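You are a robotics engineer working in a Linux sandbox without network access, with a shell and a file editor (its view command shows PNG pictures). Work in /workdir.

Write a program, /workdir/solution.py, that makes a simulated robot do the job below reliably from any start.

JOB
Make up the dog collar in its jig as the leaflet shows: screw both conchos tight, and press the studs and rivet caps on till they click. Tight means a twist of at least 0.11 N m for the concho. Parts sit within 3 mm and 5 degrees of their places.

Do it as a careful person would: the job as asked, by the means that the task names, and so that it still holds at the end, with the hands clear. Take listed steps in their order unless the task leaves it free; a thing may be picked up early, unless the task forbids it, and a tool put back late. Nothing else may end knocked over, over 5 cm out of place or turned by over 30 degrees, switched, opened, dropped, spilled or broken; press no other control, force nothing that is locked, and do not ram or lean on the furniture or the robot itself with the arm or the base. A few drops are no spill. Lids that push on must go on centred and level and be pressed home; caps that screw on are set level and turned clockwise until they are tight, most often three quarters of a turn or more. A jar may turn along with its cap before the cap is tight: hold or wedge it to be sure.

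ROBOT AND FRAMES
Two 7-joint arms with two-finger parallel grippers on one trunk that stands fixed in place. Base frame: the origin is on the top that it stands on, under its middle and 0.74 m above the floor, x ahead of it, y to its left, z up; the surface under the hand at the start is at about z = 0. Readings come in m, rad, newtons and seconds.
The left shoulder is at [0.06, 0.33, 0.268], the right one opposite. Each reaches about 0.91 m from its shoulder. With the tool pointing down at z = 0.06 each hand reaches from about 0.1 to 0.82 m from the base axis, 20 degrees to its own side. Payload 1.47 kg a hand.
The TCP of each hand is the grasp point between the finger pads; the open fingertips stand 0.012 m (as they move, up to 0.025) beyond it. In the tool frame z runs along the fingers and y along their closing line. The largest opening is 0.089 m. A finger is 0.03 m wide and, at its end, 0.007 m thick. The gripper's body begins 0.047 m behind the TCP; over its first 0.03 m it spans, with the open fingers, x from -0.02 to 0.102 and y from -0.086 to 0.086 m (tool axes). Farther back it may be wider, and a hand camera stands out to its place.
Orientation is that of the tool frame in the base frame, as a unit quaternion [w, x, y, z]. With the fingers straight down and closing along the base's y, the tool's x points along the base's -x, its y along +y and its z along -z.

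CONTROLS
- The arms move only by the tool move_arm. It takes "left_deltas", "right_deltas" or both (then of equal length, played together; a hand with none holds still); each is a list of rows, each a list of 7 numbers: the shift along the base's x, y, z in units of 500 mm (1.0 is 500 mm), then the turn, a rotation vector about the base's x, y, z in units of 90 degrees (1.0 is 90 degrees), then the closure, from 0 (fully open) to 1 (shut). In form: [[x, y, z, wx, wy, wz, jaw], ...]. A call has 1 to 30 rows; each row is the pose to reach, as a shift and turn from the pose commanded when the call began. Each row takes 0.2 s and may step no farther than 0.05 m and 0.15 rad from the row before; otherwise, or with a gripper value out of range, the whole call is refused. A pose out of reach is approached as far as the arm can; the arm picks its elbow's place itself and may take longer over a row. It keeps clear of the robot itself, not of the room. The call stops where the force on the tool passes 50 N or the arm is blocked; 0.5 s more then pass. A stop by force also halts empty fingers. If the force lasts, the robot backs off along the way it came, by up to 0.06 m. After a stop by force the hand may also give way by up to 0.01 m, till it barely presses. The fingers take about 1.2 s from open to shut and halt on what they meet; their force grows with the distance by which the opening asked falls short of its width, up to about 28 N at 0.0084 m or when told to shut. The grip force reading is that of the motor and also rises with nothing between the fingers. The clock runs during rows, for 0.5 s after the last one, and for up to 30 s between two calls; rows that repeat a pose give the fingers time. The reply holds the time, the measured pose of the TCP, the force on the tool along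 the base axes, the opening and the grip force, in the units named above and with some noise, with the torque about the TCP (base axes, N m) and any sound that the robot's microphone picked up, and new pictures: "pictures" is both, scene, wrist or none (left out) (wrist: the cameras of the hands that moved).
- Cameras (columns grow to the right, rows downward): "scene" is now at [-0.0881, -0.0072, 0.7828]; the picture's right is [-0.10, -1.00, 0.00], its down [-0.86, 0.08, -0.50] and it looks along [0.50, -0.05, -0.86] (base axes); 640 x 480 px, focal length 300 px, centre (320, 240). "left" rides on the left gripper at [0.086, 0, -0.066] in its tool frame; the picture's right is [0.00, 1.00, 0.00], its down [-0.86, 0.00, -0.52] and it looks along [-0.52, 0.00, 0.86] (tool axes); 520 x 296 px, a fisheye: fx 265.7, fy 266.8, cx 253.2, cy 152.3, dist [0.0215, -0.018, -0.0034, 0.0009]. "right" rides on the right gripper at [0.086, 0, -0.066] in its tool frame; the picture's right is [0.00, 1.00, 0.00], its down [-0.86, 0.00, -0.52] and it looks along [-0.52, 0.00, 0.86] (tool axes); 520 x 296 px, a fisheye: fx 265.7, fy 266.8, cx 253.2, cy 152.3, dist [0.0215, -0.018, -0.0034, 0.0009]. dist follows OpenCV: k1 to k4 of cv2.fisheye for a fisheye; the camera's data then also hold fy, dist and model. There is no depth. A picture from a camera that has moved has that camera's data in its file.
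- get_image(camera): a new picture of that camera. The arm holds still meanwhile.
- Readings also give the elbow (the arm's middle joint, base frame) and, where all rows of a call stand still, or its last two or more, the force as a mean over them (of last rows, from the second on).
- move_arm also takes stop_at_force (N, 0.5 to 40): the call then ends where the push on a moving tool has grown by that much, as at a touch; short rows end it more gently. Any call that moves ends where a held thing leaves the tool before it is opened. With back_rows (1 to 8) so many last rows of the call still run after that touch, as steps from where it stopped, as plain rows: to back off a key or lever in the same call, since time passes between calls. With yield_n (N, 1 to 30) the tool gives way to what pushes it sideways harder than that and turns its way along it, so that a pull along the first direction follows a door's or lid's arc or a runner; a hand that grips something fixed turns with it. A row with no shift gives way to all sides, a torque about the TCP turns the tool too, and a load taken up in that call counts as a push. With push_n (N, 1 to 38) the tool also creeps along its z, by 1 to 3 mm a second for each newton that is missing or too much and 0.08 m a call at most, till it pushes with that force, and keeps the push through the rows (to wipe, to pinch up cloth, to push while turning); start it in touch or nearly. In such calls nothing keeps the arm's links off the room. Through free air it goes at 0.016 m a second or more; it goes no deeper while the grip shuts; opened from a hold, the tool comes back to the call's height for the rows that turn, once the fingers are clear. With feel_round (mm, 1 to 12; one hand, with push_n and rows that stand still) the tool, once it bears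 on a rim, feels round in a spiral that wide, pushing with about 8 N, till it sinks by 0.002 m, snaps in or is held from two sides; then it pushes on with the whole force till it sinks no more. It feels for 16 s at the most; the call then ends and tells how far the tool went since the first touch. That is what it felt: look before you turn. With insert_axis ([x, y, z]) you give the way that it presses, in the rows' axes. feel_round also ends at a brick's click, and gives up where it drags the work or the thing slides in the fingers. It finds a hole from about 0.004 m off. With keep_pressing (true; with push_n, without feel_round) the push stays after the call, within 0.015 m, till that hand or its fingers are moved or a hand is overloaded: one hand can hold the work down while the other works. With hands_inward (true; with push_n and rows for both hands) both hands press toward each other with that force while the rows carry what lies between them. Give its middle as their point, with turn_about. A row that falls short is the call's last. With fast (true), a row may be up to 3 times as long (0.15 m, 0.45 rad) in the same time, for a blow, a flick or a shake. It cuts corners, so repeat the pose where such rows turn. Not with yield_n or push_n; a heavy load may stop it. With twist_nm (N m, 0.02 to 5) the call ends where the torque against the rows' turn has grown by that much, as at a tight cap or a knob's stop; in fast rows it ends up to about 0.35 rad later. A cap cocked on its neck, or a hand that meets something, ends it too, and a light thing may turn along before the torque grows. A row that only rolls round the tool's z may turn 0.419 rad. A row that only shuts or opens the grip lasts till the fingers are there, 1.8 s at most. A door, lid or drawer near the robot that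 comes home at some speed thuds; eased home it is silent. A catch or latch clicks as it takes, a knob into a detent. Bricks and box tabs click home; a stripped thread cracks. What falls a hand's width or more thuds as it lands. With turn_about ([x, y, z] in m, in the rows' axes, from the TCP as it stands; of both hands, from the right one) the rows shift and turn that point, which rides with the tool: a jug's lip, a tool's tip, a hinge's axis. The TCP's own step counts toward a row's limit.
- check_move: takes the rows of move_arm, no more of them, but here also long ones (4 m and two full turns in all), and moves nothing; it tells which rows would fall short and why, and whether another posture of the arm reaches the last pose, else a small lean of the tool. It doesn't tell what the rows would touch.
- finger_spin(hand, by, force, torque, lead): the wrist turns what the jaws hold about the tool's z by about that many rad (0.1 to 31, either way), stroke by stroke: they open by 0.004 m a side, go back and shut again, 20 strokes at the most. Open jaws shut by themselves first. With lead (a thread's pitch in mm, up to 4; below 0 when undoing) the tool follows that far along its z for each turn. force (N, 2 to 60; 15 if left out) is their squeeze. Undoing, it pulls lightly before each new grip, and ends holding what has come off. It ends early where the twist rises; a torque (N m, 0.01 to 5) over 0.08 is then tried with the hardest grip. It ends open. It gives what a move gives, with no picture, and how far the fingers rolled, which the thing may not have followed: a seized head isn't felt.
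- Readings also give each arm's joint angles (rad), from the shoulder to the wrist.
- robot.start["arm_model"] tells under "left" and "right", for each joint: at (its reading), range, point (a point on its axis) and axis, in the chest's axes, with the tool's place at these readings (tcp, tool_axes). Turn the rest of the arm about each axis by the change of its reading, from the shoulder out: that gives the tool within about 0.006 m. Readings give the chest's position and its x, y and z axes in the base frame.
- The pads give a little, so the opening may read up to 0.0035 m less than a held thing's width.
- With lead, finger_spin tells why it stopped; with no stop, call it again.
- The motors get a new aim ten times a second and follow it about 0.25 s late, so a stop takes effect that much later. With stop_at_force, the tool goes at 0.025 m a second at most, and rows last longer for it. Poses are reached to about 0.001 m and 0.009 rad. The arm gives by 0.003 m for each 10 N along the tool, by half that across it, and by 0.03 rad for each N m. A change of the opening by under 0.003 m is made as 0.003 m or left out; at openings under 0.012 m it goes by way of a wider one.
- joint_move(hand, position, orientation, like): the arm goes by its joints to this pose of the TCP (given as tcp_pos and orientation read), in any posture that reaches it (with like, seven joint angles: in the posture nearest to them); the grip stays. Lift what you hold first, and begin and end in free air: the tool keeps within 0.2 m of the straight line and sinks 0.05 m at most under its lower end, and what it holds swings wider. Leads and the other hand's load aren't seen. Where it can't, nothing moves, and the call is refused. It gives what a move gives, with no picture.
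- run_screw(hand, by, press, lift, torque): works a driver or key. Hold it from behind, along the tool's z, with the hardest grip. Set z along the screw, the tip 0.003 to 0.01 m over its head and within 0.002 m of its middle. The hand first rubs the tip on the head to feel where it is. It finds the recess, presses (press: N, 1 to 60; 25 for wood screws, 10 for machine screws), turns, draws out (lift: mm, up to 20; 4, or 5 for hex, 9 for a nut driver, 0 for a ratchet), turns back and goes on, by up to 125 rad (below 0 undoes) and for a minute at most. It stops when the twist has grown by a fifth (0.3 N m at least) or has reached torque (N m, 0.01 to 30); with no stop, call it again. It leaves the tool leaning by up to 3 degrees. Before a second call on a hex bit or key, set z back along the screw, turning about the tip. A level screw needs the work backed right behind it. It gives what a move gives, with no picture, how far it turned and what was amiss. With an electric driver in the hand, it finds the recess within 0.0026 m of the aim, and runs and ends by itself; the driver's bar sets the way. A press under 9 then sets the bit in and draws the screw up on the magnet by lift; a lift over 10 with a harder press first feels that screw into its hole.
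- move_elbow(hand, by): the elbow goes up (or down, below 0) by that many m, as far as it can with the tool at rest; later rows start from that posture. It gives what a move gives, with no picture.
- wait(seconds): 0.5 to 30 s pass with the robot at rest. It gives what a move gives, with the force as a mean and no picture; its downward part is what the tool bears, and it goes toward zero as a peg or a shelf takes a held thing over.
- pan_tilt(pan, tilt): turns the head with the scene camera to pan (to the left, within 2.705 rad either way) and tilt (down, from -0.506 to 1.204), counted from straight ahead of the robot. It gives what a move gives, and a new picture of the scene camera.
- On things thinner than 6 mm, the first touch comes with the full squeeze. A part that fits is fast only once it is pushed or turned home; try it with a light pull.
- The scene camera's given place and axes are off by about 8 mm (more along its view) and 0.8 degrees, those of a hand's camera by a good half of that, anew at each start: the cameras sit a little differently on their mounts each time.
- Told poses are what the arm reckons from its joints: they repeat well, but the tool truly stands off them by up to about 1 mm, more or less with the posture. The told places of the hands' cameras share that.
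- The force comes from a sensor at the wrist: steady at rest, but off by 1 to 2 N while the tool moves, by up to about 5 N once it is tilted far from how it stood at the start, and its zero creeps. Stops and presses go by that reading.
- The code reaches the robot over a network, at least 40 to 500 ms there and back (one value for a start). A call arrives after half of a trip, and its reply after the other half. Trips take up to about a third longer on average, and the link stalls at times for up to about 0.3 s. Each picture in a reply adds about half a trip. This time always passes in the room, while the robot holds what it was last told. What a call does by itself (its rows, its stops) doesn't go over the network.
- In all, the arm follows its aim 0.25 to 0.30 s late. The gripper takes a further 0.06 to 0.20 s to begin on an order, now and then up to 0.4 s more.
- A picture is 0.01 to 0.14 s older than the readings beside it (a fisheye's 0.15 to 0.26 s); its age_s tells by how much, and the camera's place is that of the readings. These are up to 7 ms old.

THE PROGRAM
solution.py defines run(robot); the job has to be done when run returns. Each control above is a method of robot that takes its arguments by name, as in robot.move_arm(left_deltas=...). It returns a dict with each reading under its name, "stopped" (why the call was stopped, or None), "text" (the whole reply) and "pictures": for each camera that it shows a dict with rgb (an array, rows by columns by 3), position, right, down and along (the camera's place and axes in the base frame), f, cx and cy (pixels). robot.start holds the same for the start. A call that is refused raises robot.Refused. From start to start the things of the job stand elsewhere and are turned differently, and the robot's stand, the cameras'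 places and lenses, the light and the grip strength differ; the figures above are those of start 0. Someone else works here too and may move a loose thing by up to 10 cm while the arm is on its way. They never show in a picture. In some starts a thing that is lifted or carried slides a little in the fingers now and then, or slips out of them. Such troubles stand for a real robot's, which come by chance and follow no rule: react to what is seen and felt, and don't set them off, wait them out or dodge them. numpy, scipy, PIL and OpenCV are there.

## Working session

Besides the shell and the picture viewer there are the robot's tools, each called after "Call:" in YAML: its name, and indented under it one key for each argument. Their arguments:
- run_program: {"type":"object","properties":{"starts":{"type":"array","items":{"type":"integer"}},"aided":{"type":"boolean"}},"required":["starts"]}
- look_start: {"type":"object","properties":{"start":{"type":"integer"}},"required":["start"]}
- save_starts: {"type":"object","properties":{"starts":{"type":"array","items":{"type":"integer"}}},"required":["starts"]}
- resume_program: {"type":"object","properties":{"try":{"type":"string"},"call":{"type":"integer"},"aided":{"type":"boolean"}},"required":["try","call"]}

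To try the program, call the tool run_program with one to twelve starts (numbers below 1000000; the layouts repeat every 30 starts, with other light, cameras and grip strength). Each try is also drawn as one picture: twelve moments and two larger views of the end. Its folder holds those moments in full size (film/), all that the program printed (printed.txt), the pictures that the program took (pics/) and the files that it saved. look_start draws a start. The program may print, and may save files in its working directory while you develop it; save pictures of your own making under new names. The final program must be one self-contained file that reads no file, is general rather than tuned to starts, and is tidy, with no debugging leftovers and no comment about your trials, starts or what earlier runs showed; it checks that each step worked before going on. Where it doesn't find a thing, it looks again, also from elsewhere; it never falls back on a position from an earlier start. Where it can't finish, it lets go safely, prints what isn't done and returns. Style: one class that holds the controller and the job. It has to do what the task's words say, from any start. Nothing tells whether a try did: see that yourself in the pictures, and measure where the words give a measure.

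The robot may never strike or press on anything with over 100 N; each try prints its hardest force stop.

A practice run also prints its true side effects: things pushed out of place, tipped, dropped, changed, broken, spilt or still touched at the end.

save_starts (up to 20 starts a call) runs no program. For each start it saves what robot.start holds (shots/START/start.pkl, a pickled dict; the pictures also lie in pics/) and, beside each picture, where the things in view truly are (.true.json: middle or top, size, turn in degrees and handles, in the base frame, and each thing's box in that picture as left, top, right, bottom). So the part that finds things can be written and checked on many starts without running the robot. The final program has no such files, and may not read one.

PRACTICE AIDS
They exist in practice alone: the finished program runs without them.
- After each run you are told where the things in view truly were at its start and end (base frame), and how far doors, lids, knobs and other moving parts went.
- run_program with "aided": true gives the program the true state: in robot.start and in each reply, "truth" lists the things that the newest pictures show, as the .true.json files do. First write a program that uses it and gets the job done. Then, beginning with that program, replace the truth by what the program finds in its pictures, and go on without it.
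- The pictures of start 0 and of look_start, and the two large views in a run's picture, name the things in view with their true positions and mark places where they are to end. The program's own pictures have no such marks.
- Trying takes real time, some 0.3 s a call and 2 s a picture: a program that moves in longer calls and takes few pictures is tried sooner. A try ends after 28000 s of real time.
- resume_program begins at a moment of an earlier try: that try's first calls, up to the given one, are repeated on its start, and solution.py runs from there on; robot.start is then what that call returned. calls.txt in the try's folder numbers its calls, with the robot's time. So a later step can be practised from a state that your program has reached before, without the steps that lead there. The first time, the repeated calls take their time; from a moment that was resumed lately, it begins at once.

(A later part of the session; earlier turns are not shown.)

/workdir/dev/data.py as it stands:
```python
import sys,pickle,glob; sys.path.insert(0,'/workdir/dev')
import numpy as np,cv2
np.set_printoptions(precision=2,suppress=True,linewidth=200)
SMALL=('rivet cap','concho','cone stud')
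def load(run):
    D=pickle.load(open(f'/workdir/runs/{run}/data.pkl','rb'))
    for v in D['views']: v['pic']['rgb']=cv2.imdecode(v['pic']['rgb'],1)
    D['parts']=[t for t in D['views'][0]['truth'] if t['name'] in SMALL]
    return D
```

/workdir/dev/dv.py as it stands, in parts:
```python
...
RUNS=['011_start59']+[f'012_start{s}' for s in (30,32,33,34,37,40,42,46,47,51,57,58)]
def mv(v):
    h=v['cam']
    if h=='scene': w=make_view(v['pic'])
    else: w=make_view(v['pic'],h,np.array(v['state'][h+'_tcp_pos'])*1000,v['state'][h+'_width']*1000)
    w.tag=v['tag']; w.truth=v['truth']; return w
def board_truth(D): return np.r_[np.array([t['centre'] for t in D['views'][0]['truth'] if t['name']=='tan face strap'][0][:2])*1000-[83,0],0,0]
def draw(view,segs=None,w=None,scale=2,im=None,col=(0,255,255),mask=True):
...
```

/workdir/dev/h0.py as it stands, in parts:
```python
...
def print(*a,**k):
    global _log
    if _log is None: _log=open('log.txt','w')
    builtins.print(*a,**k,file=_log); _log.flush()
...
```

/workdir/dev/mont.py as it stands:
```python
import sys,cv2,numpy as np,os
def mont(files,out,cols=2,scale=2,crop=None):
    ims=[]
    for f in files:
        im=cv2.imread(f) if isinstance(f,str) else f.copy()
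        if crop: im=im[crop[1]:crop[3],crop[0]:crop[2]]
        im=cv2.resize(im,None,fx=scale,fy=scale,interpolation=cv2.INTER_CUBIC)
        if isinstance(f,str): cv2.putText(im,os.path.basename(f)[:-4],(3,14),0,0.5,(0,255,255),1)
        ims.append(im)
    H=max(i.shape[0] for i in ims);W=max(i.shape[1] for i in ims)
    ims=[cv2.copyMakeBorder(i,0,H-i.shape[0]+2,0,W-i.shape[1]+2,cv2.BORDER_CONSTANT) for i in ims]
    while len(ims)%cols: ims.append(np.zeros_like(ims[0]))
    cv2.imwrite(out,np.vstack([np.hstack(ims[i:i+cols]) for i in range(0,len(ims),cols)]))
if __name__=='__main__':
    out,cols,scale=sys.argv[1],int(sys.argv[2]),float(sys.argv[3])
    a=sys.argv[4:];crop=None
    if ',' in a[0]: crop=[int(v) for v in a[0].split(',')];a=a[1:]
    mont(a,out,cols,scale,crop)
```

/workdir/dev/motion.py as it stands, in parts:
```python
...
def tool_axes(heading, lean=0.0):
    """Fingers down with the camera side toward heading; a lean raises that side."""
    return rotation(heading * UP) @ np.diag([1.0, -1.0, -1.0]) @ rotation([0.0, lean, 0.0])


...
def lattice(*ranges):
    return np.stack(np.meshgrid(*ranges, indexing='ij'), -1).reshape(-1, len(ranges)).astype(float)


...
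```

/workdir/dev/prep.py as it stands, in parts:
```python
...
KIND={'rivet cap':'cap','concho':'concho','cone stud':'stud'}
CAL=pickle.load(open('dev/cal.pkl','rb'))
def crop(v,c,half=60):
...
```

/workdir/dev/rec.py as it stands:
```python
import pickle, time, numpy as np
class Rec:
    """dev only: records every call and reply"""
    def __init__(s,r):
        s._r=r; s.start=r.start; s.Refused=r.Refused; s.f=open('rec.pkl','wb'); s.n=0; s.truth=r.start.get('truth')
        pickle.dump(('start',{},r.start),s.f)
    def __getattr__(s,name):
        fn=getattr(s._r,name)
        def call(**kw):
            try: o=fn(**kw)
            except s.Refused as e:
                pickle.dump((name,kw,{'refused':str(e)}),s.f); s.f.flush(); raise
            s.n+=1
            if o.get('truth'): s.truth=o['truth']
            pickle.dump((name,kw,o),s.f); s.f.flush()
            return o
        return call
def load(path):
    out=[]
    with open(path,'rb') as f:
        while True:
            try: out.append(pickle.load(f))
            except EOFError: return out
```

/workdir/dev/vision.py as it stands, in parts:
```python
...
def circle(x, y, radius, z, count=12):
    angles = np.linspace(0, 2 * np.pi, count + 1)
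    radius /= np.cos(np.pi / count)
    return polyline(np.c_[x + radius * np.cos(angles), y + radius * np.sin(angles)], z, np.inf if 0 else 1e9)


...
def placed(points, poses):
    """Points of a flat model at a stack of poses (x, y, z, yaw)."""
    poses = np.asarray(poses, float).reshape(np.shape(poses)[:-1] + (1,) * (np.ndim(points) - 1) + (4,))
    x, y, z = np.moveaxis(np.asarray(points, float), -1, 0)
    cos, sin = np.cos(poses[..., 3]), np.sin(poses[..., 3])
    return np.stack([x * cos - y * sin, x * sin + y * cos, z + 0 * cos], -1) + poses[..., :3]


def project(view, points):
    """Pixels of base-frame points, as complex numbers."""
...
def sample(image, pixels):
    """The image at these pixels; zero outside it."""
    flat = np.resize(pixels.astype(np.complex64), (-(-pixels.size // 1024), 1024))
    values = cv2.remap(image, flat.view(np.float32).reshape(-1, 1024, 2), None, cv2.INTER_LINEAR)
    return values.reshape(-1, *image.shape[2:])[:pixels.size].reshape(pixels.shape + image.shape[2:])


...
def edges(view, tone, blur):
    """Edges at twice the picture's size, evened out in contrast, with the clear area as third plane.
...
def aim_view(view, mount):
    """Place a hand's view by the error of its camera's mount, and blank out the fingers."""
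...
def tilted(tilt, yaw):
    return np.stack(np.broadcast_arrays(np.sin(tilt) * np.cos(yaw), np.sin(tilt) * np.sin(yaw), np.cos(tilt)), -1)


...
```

View /workdir/view/a.png

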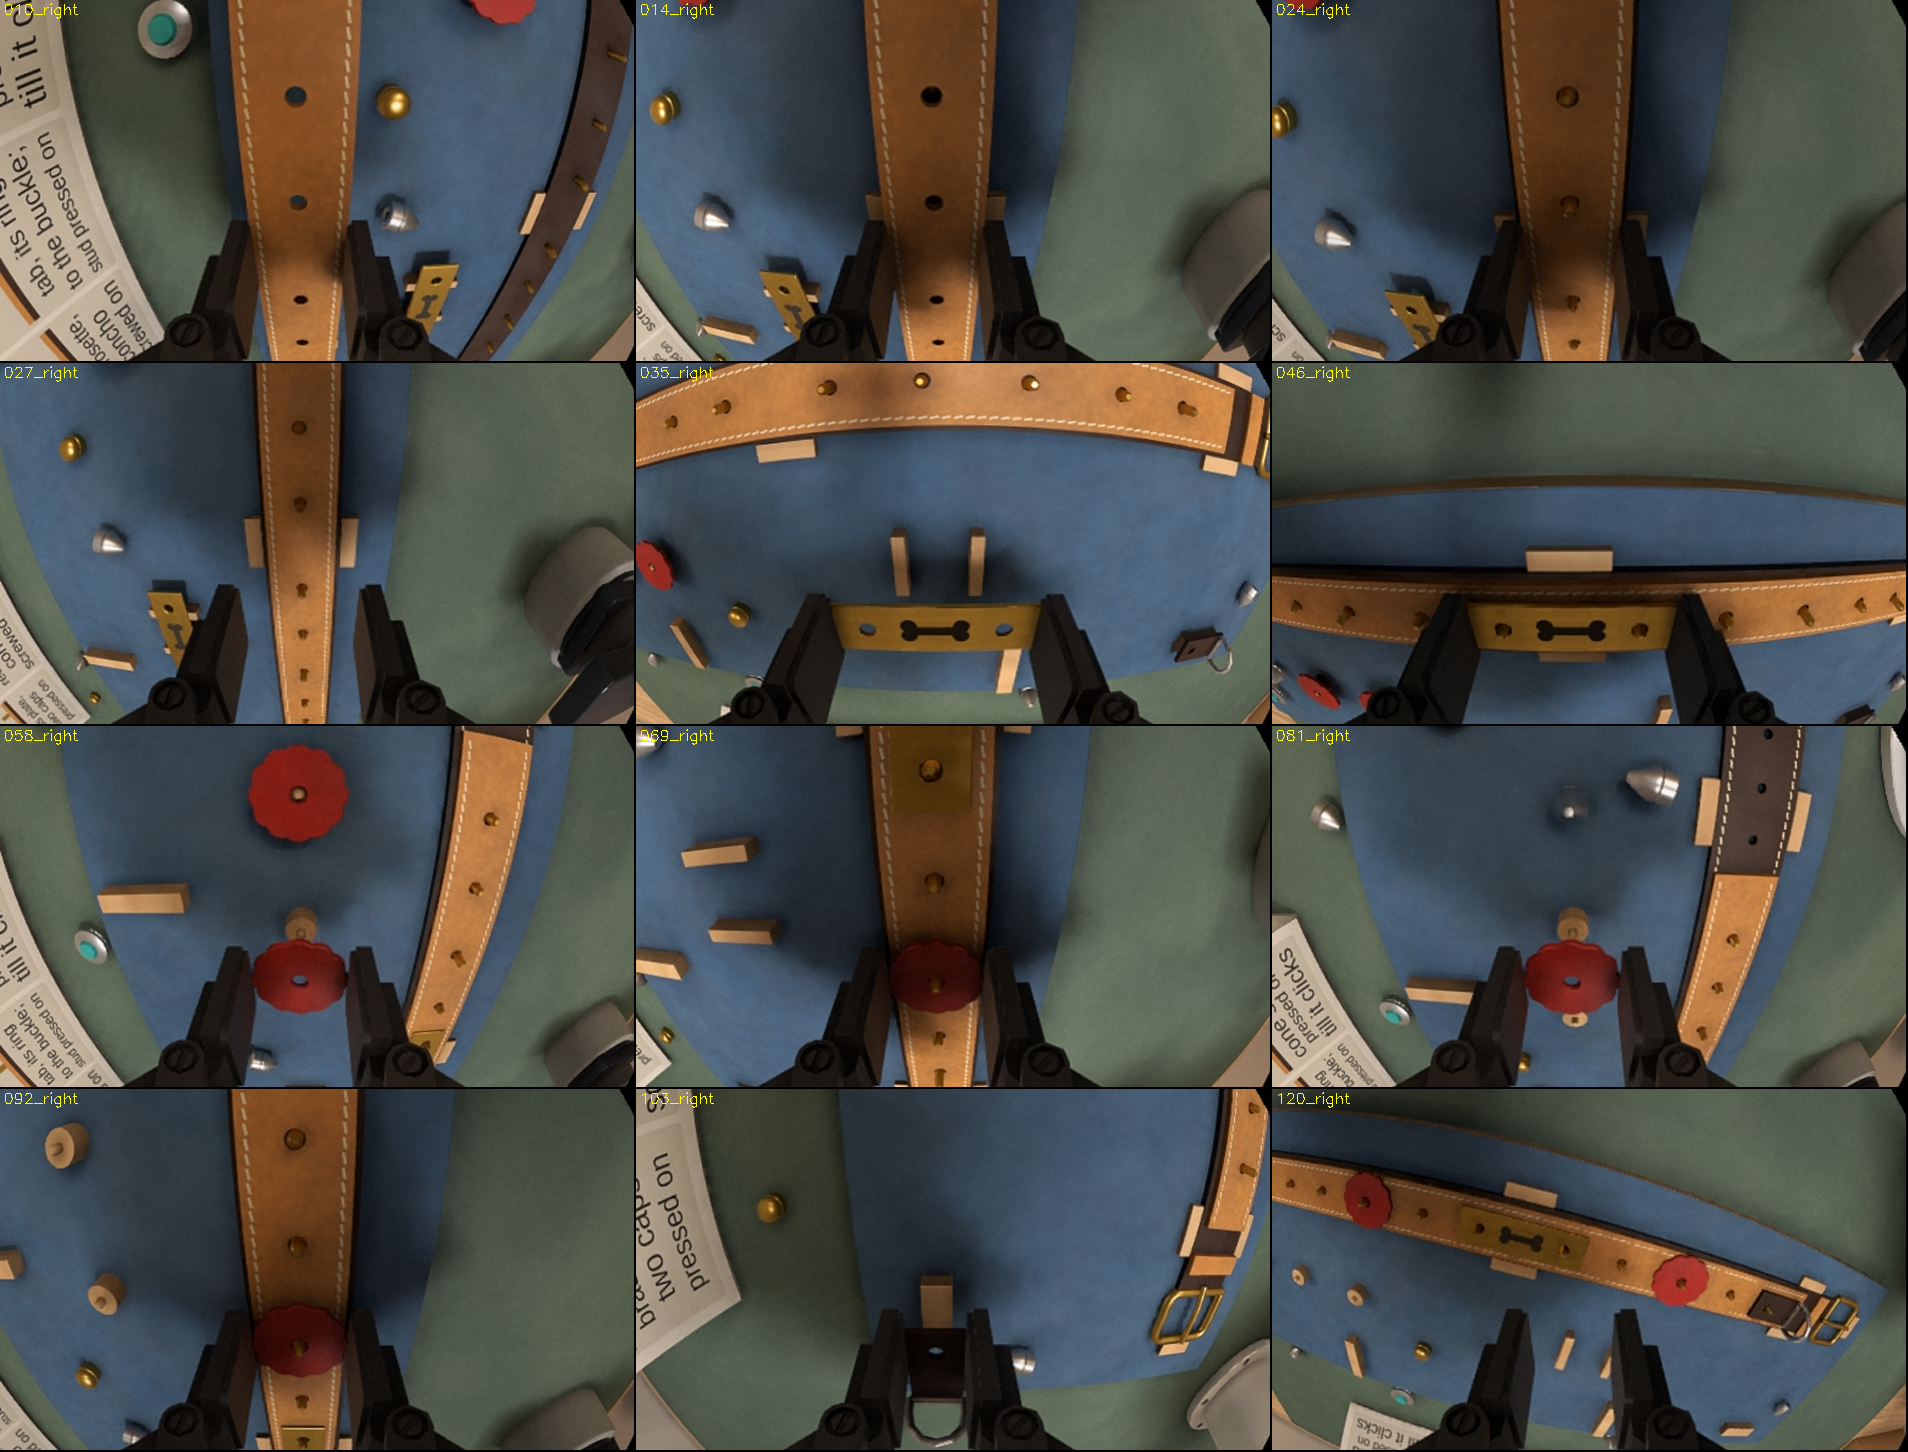

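```bash
cd /workdir && cat > /tmp/a.py <<'E'
import sys,time; sys.path.insert(0,'dev')
from dv import *
import rec
CAL=pickle.load(open('dev/cal.pkl','rb'))
E=[]
for run in RUNS[:7]:
    D=load(run)
    for v in D['views']:
        if v['tag']=='survey':
            w=mv(v); E.append(Rotation.from_matrix(w.tool@tool_axes(np.pi/2*(1 if w.hand=='right' else -1)).T).as_rotvec()*1000)
E=np.array(E); print(E.mean(0),E.std(0),np.abs(E).max(0)); print(E[:16].T)
def ortho(v,b,x0,x1,y0,y1,z,res=0.2):
    G=lattice(np.arange(x1,x0,-res),np.arange(y1,y0,-res),[z]); n=len(np.arange(x1,x0,-res))
    im=sample(v.rgb,project(v,placed(G,b))).reshape(n,-1,3); im=(255*(im/220)**0.7).clip(0,255).astype(np.uint8)[...,::-1].copy()
    for x in range(int(np.ceil(x0/10))*10,int(x1),10):
        cv2.line(im,(0,int((x1-x)/res)),(8,int((x1-x)/res)),(0,255,255)); cv2.putText(im,str(x),(10,int((x1-x)/res)+4),0,.35,(0,255,255))
        for y in range(int(np.ceil(y0/10))*10,int(y1),10): cv2.circle(im,(int((y1-y)/res),int((x1-x)/res)),1,(0,255,255))
    for y in range(int(np.ceil(y0/10))*10,int(y1),10): cv2.putText(im,str(y),(int((y1-y)/res)-10,10),0,.35,(0,255,255))
    return im
run='012_start30'; D=load(run); b=board_truth(D); V={}
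for h in HANDS:
    V[h]=[mv(v) for v in D['views'] if v['cam']==h]
    for v in V[h]: aim_view(v,CAL[run,h][:6])
def best(h,x,y):
    p=b[:3]+[x,y,20]; return min([v for v in V[h] if sample(v.clear,project(v,p[None]))[0]>.9],key=lambda v:np.linalg.norm(v.origin-p)+np.linalg.norm((v.origin-p)[:2]))
def o(h,x,y,z,a=40,c=45):
    bb=b+np.insert(CAL[run,h][6:],2,0); return ortho(best(h,x,y),bb,x-a,x+a,y-c,y+c,z)
mont([o('left',81,262,25),o('left',-70,260,18),o('left',8,75,21),o('left',83,120,22),o('right',8,-130,24),o('right',-70,-255,16),o('right',90,-300,12),o('right',-30,-425,44)],'view/a.png',4,1)
E
python3 /tmp/a.py
```

```text
[ 0.33  1.66 -0.78] [1.52 1.68 1.79] [3.58 6.03 4.98]
[[-0.22 -0.36 -1.66  1.25 -3.58 -2.56 -2.42 -2.56  1.03  0.58  2.06  3.36 -2.8   0.94  1.08  0.5 ]
 [-0.02 -0.81 -1.98 -2.49  2.69  2.22  2.6   2.6   3.08  2.9   2.89  2.21  3.58 -0.25  0.24  0.1 ]
 [-1.01 -0.79 -0.91 -0.22 -4.43 -0.35 -0.62 -0.41  4.1  -0.27 -0.43 -0.4  -4.18  0.91  1.05  1.59]]
```

View /workdir/view/a.png

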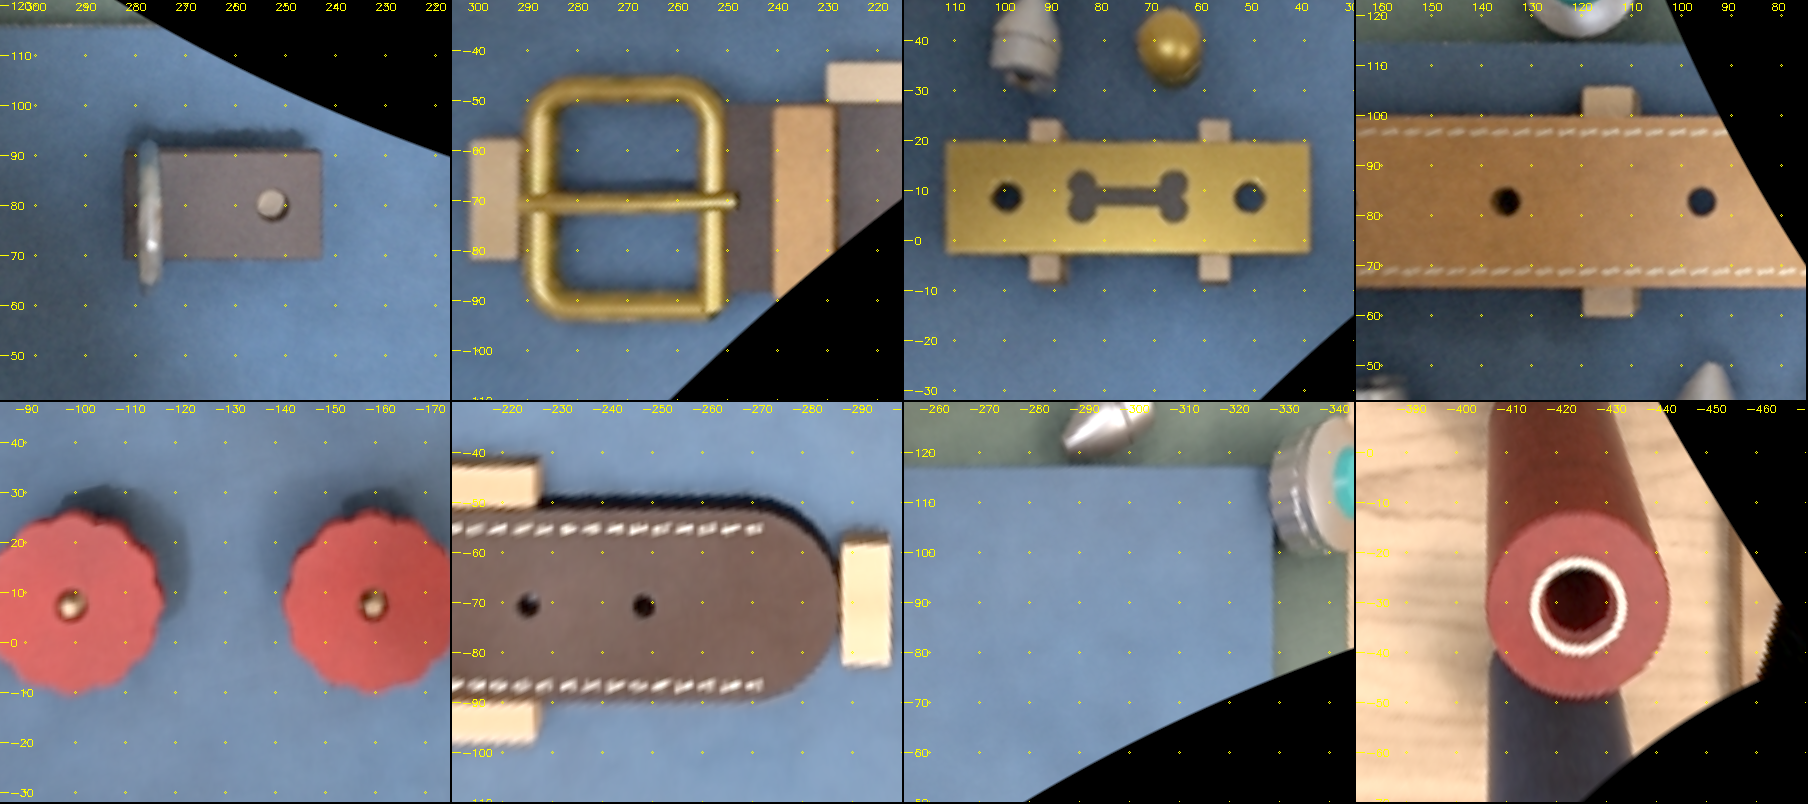

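```bash
cd /workdir && cat >> dev/vision.py <<'E'


def sight_lines(view, pixels):
    """Base-frame directions of pixels of a hand's camera."""
    bent = (pixels.real - view.cx) / view.fx + 1j * (pixels.imag - view.cy) / view.fy
    angle = np.abs(bent) / np.polyval(view.dist, np.abs(bent) ** 2)
    return tilted(angle, np.angle(bent)) @ view.axes.T


def round_spots(view):
    """Pixels that edges run around, the plainest first."""
    field = cv2.resize(edges(view, None, 0.4), None, fx=0.5, fy=0.5, interpolation=cv2.INTER_AREA)
    offsets = np.add.outer(1j * np.arange(-26, 27), np.arange(-26, 27))
    roundness = 0
    for radius in (2, 6, 8.5, 12, 17):
        ring = np.exp(-0.5 * ((np.abs(offsets) - radius) / (0.5 + 0.14 * radius)) ** 2)
        ring = ring / ring.sum() * np.exp(2j * np.angle(offsets)) * (1 + 0.14 * radius) * (0.7 if radius < 3 else 1)
        roundness = np.maximum(roundness, cv2.filter2D(field[..., 0], -1, ring.real) + cv2.filter2D(field[..., 1], -1, ring.imag))
    rows, columns = np.nonzero((roundness == cv2.dilate(roundness, np.ones((13, 13)))) & (roundness > THR) & (view.clear > 0))
    order = np.argsort(-roundness[rows, columns])
    return (columns + 1j * rows)[order], roundness[rows, columns][order], roundness
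THR=0.25
E
cat > /tmp/a.py <<'E'
import sys,time; sys.path.insert(0,'dev')
from dv import *
CAL=pickle.load(open('dev/cal.pkl','rb'))
ims=[];B=[]
for run in RUNS:
    D=load(run); b=board_truth(D)
    V=[mv(v) for v in D['views'] if v['tag'] in('cal','survey')]
    best=np.zeros((10,len(V))); cnt=[]
    for j,v in enumerate(V):
        aim_view(v,CAL[run,v.hand][:6]); px,s,R=round_spots(v)
        d=sight_lines(v,px); P=v.origin+d*((12-v.origin[2])/d[:,2])[:,None]; near=np.linalg.norm(P-v.origin,axis=1)<300
        cnt.append([(near&(s>t)).sum() for t in(.25,.35,.45,.6)])
        for i,t in enumerate(D['parts']):
            c=np.array(t['centre'])*1000
            if np.linalg.norm(c-v.origin)>300: continue
            e=np.linalg.norm(np.cross(d,c-v.origin),axis=1)<9
            if e.any(): best[i,j]=s[e].max()
        if run in('012_start34','012_start57') and j in(5,6,14):
            im=draw(v,scale=1.2,mask=False)
            for p,q in zip(px[near],s[near]): cv2.circle(im,(int(p.real*1.2),int(p.imag*1.2)),9,(0,255,255) if q>.45 else (255,0,0) if q>.35 else (128,128,128))
            ims.append(im)
        v.cache={}
    print(run[-2:],np.mean(cnt,0).round(),' '.join(f"{t['name'][-2:]}{t['tilt']}:{np.sort(best[i])[-1]:.2f}/{np.sort(best[i])[-2]:.2f}" for i,t in enumerate(D['parts']) if np.sort(best[i])[-2]<0.6))
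mont(ims,'view/a.png',3,1)
E
time python3 /tmp/a.py
```

```text
59 [157. 104.  62.  32.] ap0:1.51/0.00 ud118:0.66/0.58
30 [148.  95.  57.  29.] ud90:0.71/0.00
32 [148.  95.  55.  28.] ud90:0.61/0.46 ud90:0.78/0.54 ud90:0.92/0.56 ud90:0.74/0.00
33 [148. 101.  62.  33.] ap0:1.40/0.00 ud90:0.61/0.56 ud90:0.73/0.60 ud90:0.85/0.00
34 [158. 102.  60.  30.] ud0:0.84/0.00 ud90:0.65/0.00
37 [139.  89.  51.  27.] ap0:1.50/0.00 ho0:1.66/0.00
40 [156. 108.  61.  34.] ud90:0.77/0.00 ud90:0.72/0.00
42 [143.  94.  56.  30.] ap0:1.38/0.00 ud90:0.64/0.00 ud90:0.74/0.00
46 [145.  94.  57.  29.] ud90:0.95/0.00 ud90:0.81/0.00 ud154:1.53/0.00 ud90:1.00/0.00
47 [150. 102.  61.  34.] ud90:0.77/0.00
51 [161. 101.  57.  30.] ho36:1.18/0.50 ho0:1.59/0.00 ud90:0.89/0.00 ud90:0.94/0.00
57 [150. 101.  60.  33.] ap88:1.36/0.00 ho164:1.33/0.00 ud90:0.58/0.00 ud90:0.79/0.00
58 [138.  91.  56.  30.] ud90:0.98/0.00 ud90:0.69/0.60
real	0m36.557s
user	0m32.391s
sys	0m1.441s
```

View /workdir/view/a.png

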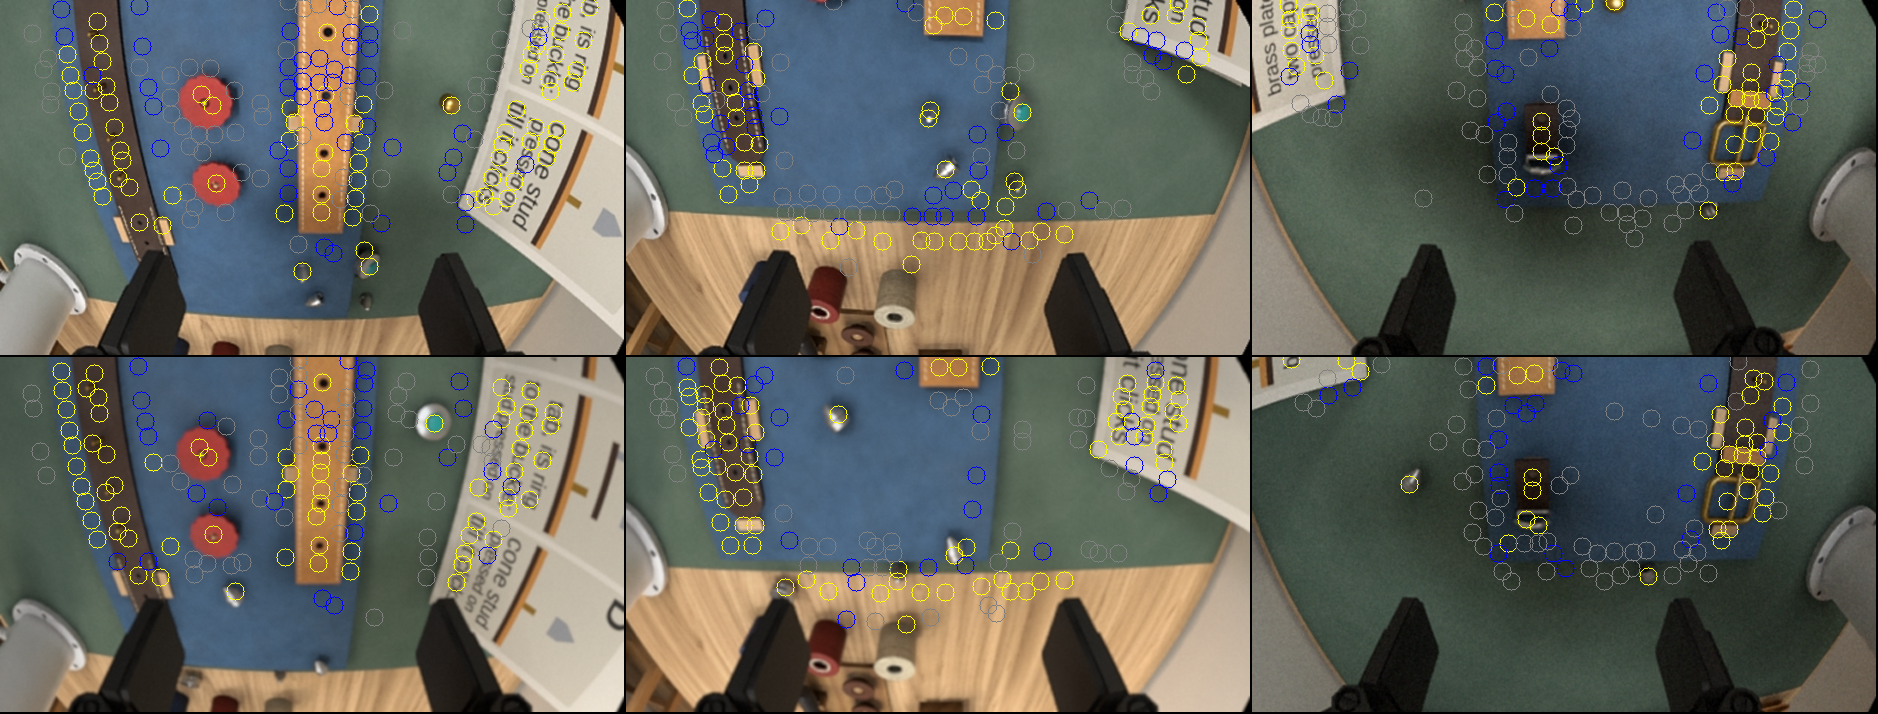

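```bash
cd /workdir; ls; ls dev; cat dev/motion.py
```

```text
dev
pics
runs
shots
solution.py
start0
view
__pycache__
ba0.pkl
ba0.py
cal.pkl
cal.py
cam.py
collect.py
data.py
dv.py
fitp.py
h0.py
lg.sh
mont.py
motion.py
parts.pkl
prep.py
rec.py
t1.py
t2.py
t4.py
trace.py
v0.py
vision.py
import cv2
import numpy as np
from scipy.optimize import least_squares
from scipy.spatial.transform import Rotation

HANDS = ('left', 'right')
UP = np.array([0.0, 0.0, 1.0])
FULL_OPENING = 89.0
JOINT_MARGINS = (0.1, 0.1, 0.1, 0.02, 0.1, 0.1, 0.1)
PARKED = (-0.88, -0.82, 0.0, 2.64, 0.0, 1.32)


class Setback(Exception):
    """A step did not work out; the caller looks again and retries."""


def rotation(vector):
    return Rotation.from_rotvec(vector).as_matrix()


def direction(yaw):
    return np.array([np.cos(yaw), np.sin(yaw), 0.0])


def wrap(angle):
    return (angle + np.pi) % (2 * np.pi) - np.pi


def at_height(point, z):
    return np.array([point[0], point[1], z], float)


def tool_axes(heading, lean=0.0):
    """Fingers down with the camera side toward heading; a lean raises that side."""
    return rotation(heading * UP) @ np.diag([1.0, -1.0, -1.0]) @ rotation([0.0, lean, 0.0])


def fingertip(opening):
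    """How far the fingertips stand beyond the TCP."""
    return np.sqrt(55.0 ** 2 - (opening / 2 - 8.5) ** 2) - 29.6


def lattice(*ranges):
    return np.stack(np.meshgrid(*ranges, indexing='ij'), -1).reshape(-1, len(ranges)).astype(float)


def hand_shape(opening):
    """Balls (x, y, z, radius) in the tool frame that cover the hand."""
    end, half = fingertip(opening), opening / 2
    across = np.linspace(-15, 15, 7)
    side = np.vstack([
        lattice(across, [half, half + 3.7, half + 7.5], [end], [0]),
        lattice(across, [half, half + 12], [end - 14], [0]),
        lattice([-10, 0, 10], [half + 6, half + 20], [end - 42], [9]),
        lattice([-10, 10], [20, 40, half + 32], [-52, -72], [14]),
        lattice([35, 55, 75, 92], [0, 18], [-57, -77], [16])])
    wrist = lattice([0], [0], [-110, -140, -170, -200, -230], [52])
    return np.vstack([side, side * [1, -1, 1, 1], wrist])


def clearance(points, radii, obstacles):
    """Least gap between balls (..., n, 3) and obstacles.

    An obstacle is an upright prism (x, y, yaw, half length, half width, corner radius, top).
    Heights are known better than places, so a gap under a bare point counts sixfold.
    """
    gaps = np.full(points.shape[:-1], np.inf)
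    scale = np.where(radii > 0, 1.0, 6.0)
    for x, y, yaw, length, width, radius, top in obstacles:
        dx, dy = points[..., 0] - x, points[..., 1] - y
        along = np.abs(dx * np.cos(yaw) + dy * np.sin(yaw)) - length
        across = np.abs(dy * np.cos(yaw) - dx * np.sin(yaw)) - width
        beside = np.maximum(np.hypot(np.maximum(along, 0), np.maximum(across, 0)) - radius, 0)
        gaps = np.minimum(gaps, np.hypot(beside, np.maximum(points[..., 2] - top, 0) * scale))
    return (gaps - radii).min(-1)


class Motion:
    def __init__(self, robot):
        self.robot = robot
        self.state = robot.start
        self.model = robot.start['arm_model']
        self.chest = np.array(robot.start['chest position']) * 1000
        self.aim = {hand: self.pose(hand) for hand in HANDS}
        self.opening = dict.fromkeys(HANDS, FULL_OPENING)
        self.busy = None

    # Readings

    def pose(self, hand):
        w, x, y, z = self.state[hand + '_orientation']
        return np.array(self.state[hand + '_tcp_pos']) * 1000, Rotation.from_quat([x, y, z, w]).as_matrix()

    def joints(self, hand):
        return np.array(self.state[hand + '_joint angles'])

    def width(self, hand):
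        return self.state[hand + '_width'] * 1000

    def force(self, hand):
        return np.array(self.state[hand + '_wrist_force'])

    # Kinematics

    def shoulder(self, hand):
        return self.chest + np.array(self.model[hand]['point'][0]) * 1000

    def kinematics(self, hand, postures):
        """TCP, tool axes, and each joint's point and axis for a stack of postures."""
        model = self.model[hand]
        turn = np.tile(np.eye(3), (len(postures), 1, 1))
        shift = np.tile(self.chest, (len(postures), 1))
        points, axes = [], []
        for point, axis, angle in zip(np.array(model['point']) * 1000, np.array(model['axis']),
                                      (postures - model['at']).T):
            points.append(turn @ point + shift)
            axes.append(turn @ axis)
            turn = turn @ rotation(np.outer(angle, axis))
            shift = points[-1] - turn @ point
        tcp = turn @ (np.array(model['tcp']) * 1000) + shift
        return tcp, turn @ np.array(model['tool_axes']).T, np.stack(points, 1), np.stack(axes, 1)

    def solve(self, hand, positions, axes, seeds):
        """Postures for a stack of poses, the elbow as upright as the joint limits allow; NaN if none."""
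        low, high = (np.array(self.model[hand]['range']) + np.outer(JOINT_MARGINS, [1, -1])).T
        postures = np.array(seeds, float)
        for step in range(40):
            tcp, frame, points, hinges = self.kinematics(hand, postures)
            error = np.c_[(positions - tcp) / 300, Rotation.from_matrix(axes @ frame.transpose(0, 2, 1)).as_rotvec()]
            jacobian = np.concatenate([np.cross(hinges, tcp[:, None] - points) / 300, hinges], 2)
            beyond = np.clip(postures, low, high) - postures
            pull, stiffness = beyond.copy(), (beyond != 0) + 1e-4
            if step < 34:
                pull[:, 2] -= 2e-3 * postures[:, 2]
                stiffness[:, 2] += 2e-3
            change = np.linalg.solve(jacobian @ jacobian.transpose(0, 2, 1) + stiffness[:, None] * np.eye(7),
                                     jacobian @ error[..., None] + pull[..., None])[..., 0]
            postures += change * np.minimum(1, 0.4 / (np.abs(change).max(1, keepdims=True) + 1e-9))
        postures[(np.abs(error).max(1) > 5e-3) | (np.abs(beyond).max(1) > 0.01)] = np.nan
        return postures

    def postures(self, hand, positions, axes):
        """The handiest posture for each pose and how awkward it is (infinite where there is none)."""
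        positions, axes = np.asarray(positions, float), np.asarray(axes, float)
        reach = positions - 240 * axes[:, :, 2] - self.shoulder(hand)
        bearing = np.arctan2(reach[:, 1], reach[:, 0]) * self.model[hand]['axis'][0][2]
        best, cost = np.full((len(positions), 7), np.nan), np.full(len(positions), np.inf)
        for swing, wrist in ((0, 0), (0, 1.3), (0, -1.3), (0.8, 0), (-0.8, 0), (1.6, 1.6), (-1.6, -1.6)):
            todo = np.flatnonzero(cost > 0.6)
            if not len(todo):
                break
            seeds = np.tile([0.0, 0.1, swing, 2.3, wrist, 0.7 + abs(wrist) / 2, 0.0], (len(todo), 1))
            seeds[:, 0] = bearing[todo] - swing
            _, frame, _, hinges = self.kinematics(hand, seeds)
            seeds[:, 6] = np.arctan2(np.sum(np.cross(frame[:, :, 1], axes[todo, :, 1]) * hinges[:, 6], 1),
                                     np.sum(frame[:, :, 1] * axes[todo, :, 1], 1))
            found = self.solve(hand, positions[todo], axes[todo], seeds)
            awkward = np.nan_to_num(self.awkwardness(found), nan=np.inf)
            better = awkward < cost[todo]
            best[todo[better]], cost[todo[better]] = found[better], awkward[better]
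        return best, cost

    @staticmethod
    def awkwardness(postures):
        return (2 * np.abs(postures[:, 2]) + 0.3 * np.abs(postures[:, 4])
                + 4 * np.maximum(np.abs(postures[:, 6]) - 2.7, 0) + 2 * np.maximum(1.2 - postures[:, 3], 0))

    def gap(self, positions, axes, opening, obstacles):
        """Clearance of the hand at each of a stack of poses."""
        shape = hand_shape(opening)
        points = np.asarray(positions)[:, None] + shape[:, :3] @ np.asarray(axes).transpose(0, 2, 1)
        return clearance(points, shape[:, 3], obstacles)

    def arm_gap(self, hand, postures, obstacles):
        """Clearance of hand and forearm in each of a stack of postures."""
        tcp, frame, points, _ = self.kinematics(hand, postures)
        forearm = points[:, [5]] + np.array([0, 0.25, 0.5])[:, None] * (points[:, [3]] - points[:, [5]])
        return np.minimum(self.gap(tcp, frame, max(self.width(hand), 14.0), obstacles),
                          clearance(forearm, np.full(3, 60.0), obstacles))

    # Moves

    def move(self, hand, position=None, axes=None, opening=None, speed=150.0, hold=0, **options):
        """Go straight to a pose; tells whether the move ran to its end."""
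        start, start_axes = self.aim[hand]
        position = start if position is None else np.asarray(position, float)
        axes = start_axes if axes is None else axes
        if opening is not None:
            self.opening[hand] = float(np.clip(opening, 0, FULL_OPENING))
        shift = position - start
        turn = Rotation.from_matrix(axes @ start_axes.T).as_rotvec()
        count = int(np.clip(np.ceil(max(np.linalg.norm(shift) / (0.2 * speed), np.linalg.norm(turn) / 0.12)), 1, 26))
        rows = [[*(shift * share / 500), *(turn * share / (np.pi / 2)), 1 - self.opening[hand] / FULL_OPENING]
                for share in np.minimum(np.arange(1, count + hold + 1) / count, 1)]
        self.state = self.robot.move_arm(**{hand + '_deltas': np.array(rows).tolist()}, **options)
        done = not self.state['stopped'] and 'out of reach' not in self.state['text']
        self.aim[hand] = (position, axes) if done and 'push_n' not in options else self.pose(hand)
        return done

    def swing(self, hand, position, axes, posture):
        x, y, z, w = Rotation.from_matrix(axes).as_quat().tolist()
        try:
            self.state = self.robot.joint_move(hand=hand, position=(position / 1000).tolist(),
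                                               orientation=[w, x, y, z], like=posture.tolist())
        except self.robot.Refused as refusal:
            raise Setback(f'the {hand} arm cannot get there: {refusal}')
        self.aim[hand] = self.pose(hand) if self.state['stopped'] else (position, axes)
        if self.state['stopped']:
            raise Setback(f'the {hand} arm was stopped on its way')

    def travel(self, hand, position, axes, posture=None):
        """Go to a pose in free air by a joint-space route that keeps clear of everything."""
        position = np.asarray(position, float)
        if self.busy not in (None, hand):
            self.park(self.busy)
        self.busy = hand
        if posture is None:
            posture = self.postures(hand, [position], [axes])[0][0]
        if np.isnan(posture).any():
            raise Setback(f'out of the {hand} arm\'s reach')
        now, obstacles = self.joints(hand), self.obstacles()
        seeds = np.array([now, posture, (now + posture) / 2])
        places, frames, _, _ = self.kinematics(hand, seeds)
        outward = (places - self.shoulder(hand)) * [1, 1, 0]
        places += outward * np.maximum(300 / np.linalg.norm(outward, axis=1, keepdims=True) - 1, 0)
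        places[:, 0], places[:, 2] = np.minimum(places[:, 0], 350), np.maximum(places[:, 2], 190)
        first, last, middle = zip(places, frames, self.solve(hand, places, frames, seeds))
        margin = min(12.0, self.arm_gap(hand, seeds[:2], obstacles).min() - 2)
        for vias in ([], [last], [first], [middle], [first, last], [first, middle, last]):
            route = vias + [(position, axes, posture)]
            corners = np.array([now] + [stop[2] for stop in route])
            if np.isnan(corners).any():
                continue
            path = np.vstack([np.linspace(a, b, 6 + int(12 * np.abs(b - a).max()))
                              for a, b in zip(corners, corners[1:])])
            if self.arm_gap(hand, path, obstacles).min() >= margin:
                for stop in route:
                    self.swing(hand, *stop)
                return
        raise Setback(f'no clear route for the {hand} arm')

    def park(self, hand):
        posture = np.array([*PARKED, np.clip(self.joints(hand)[6], -2.4, 2.4)])
        position, axes, _, _ = self.kinematics(hand, posture[None])
        self.busy = hand
        self.travel(hand, position[0], axes[0], posture)
        self.busy = None

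    def clear_view(self):
        """Draw both hands back and park them at the sides."""
        for hand in HANDS:
            position, _ = self.pose(hand)
            self.move(hand, [min(position[0], 330), position[1], max(position[2], 330)], speed=200)
        for hand in HANDS:
            self.park(hand)
```

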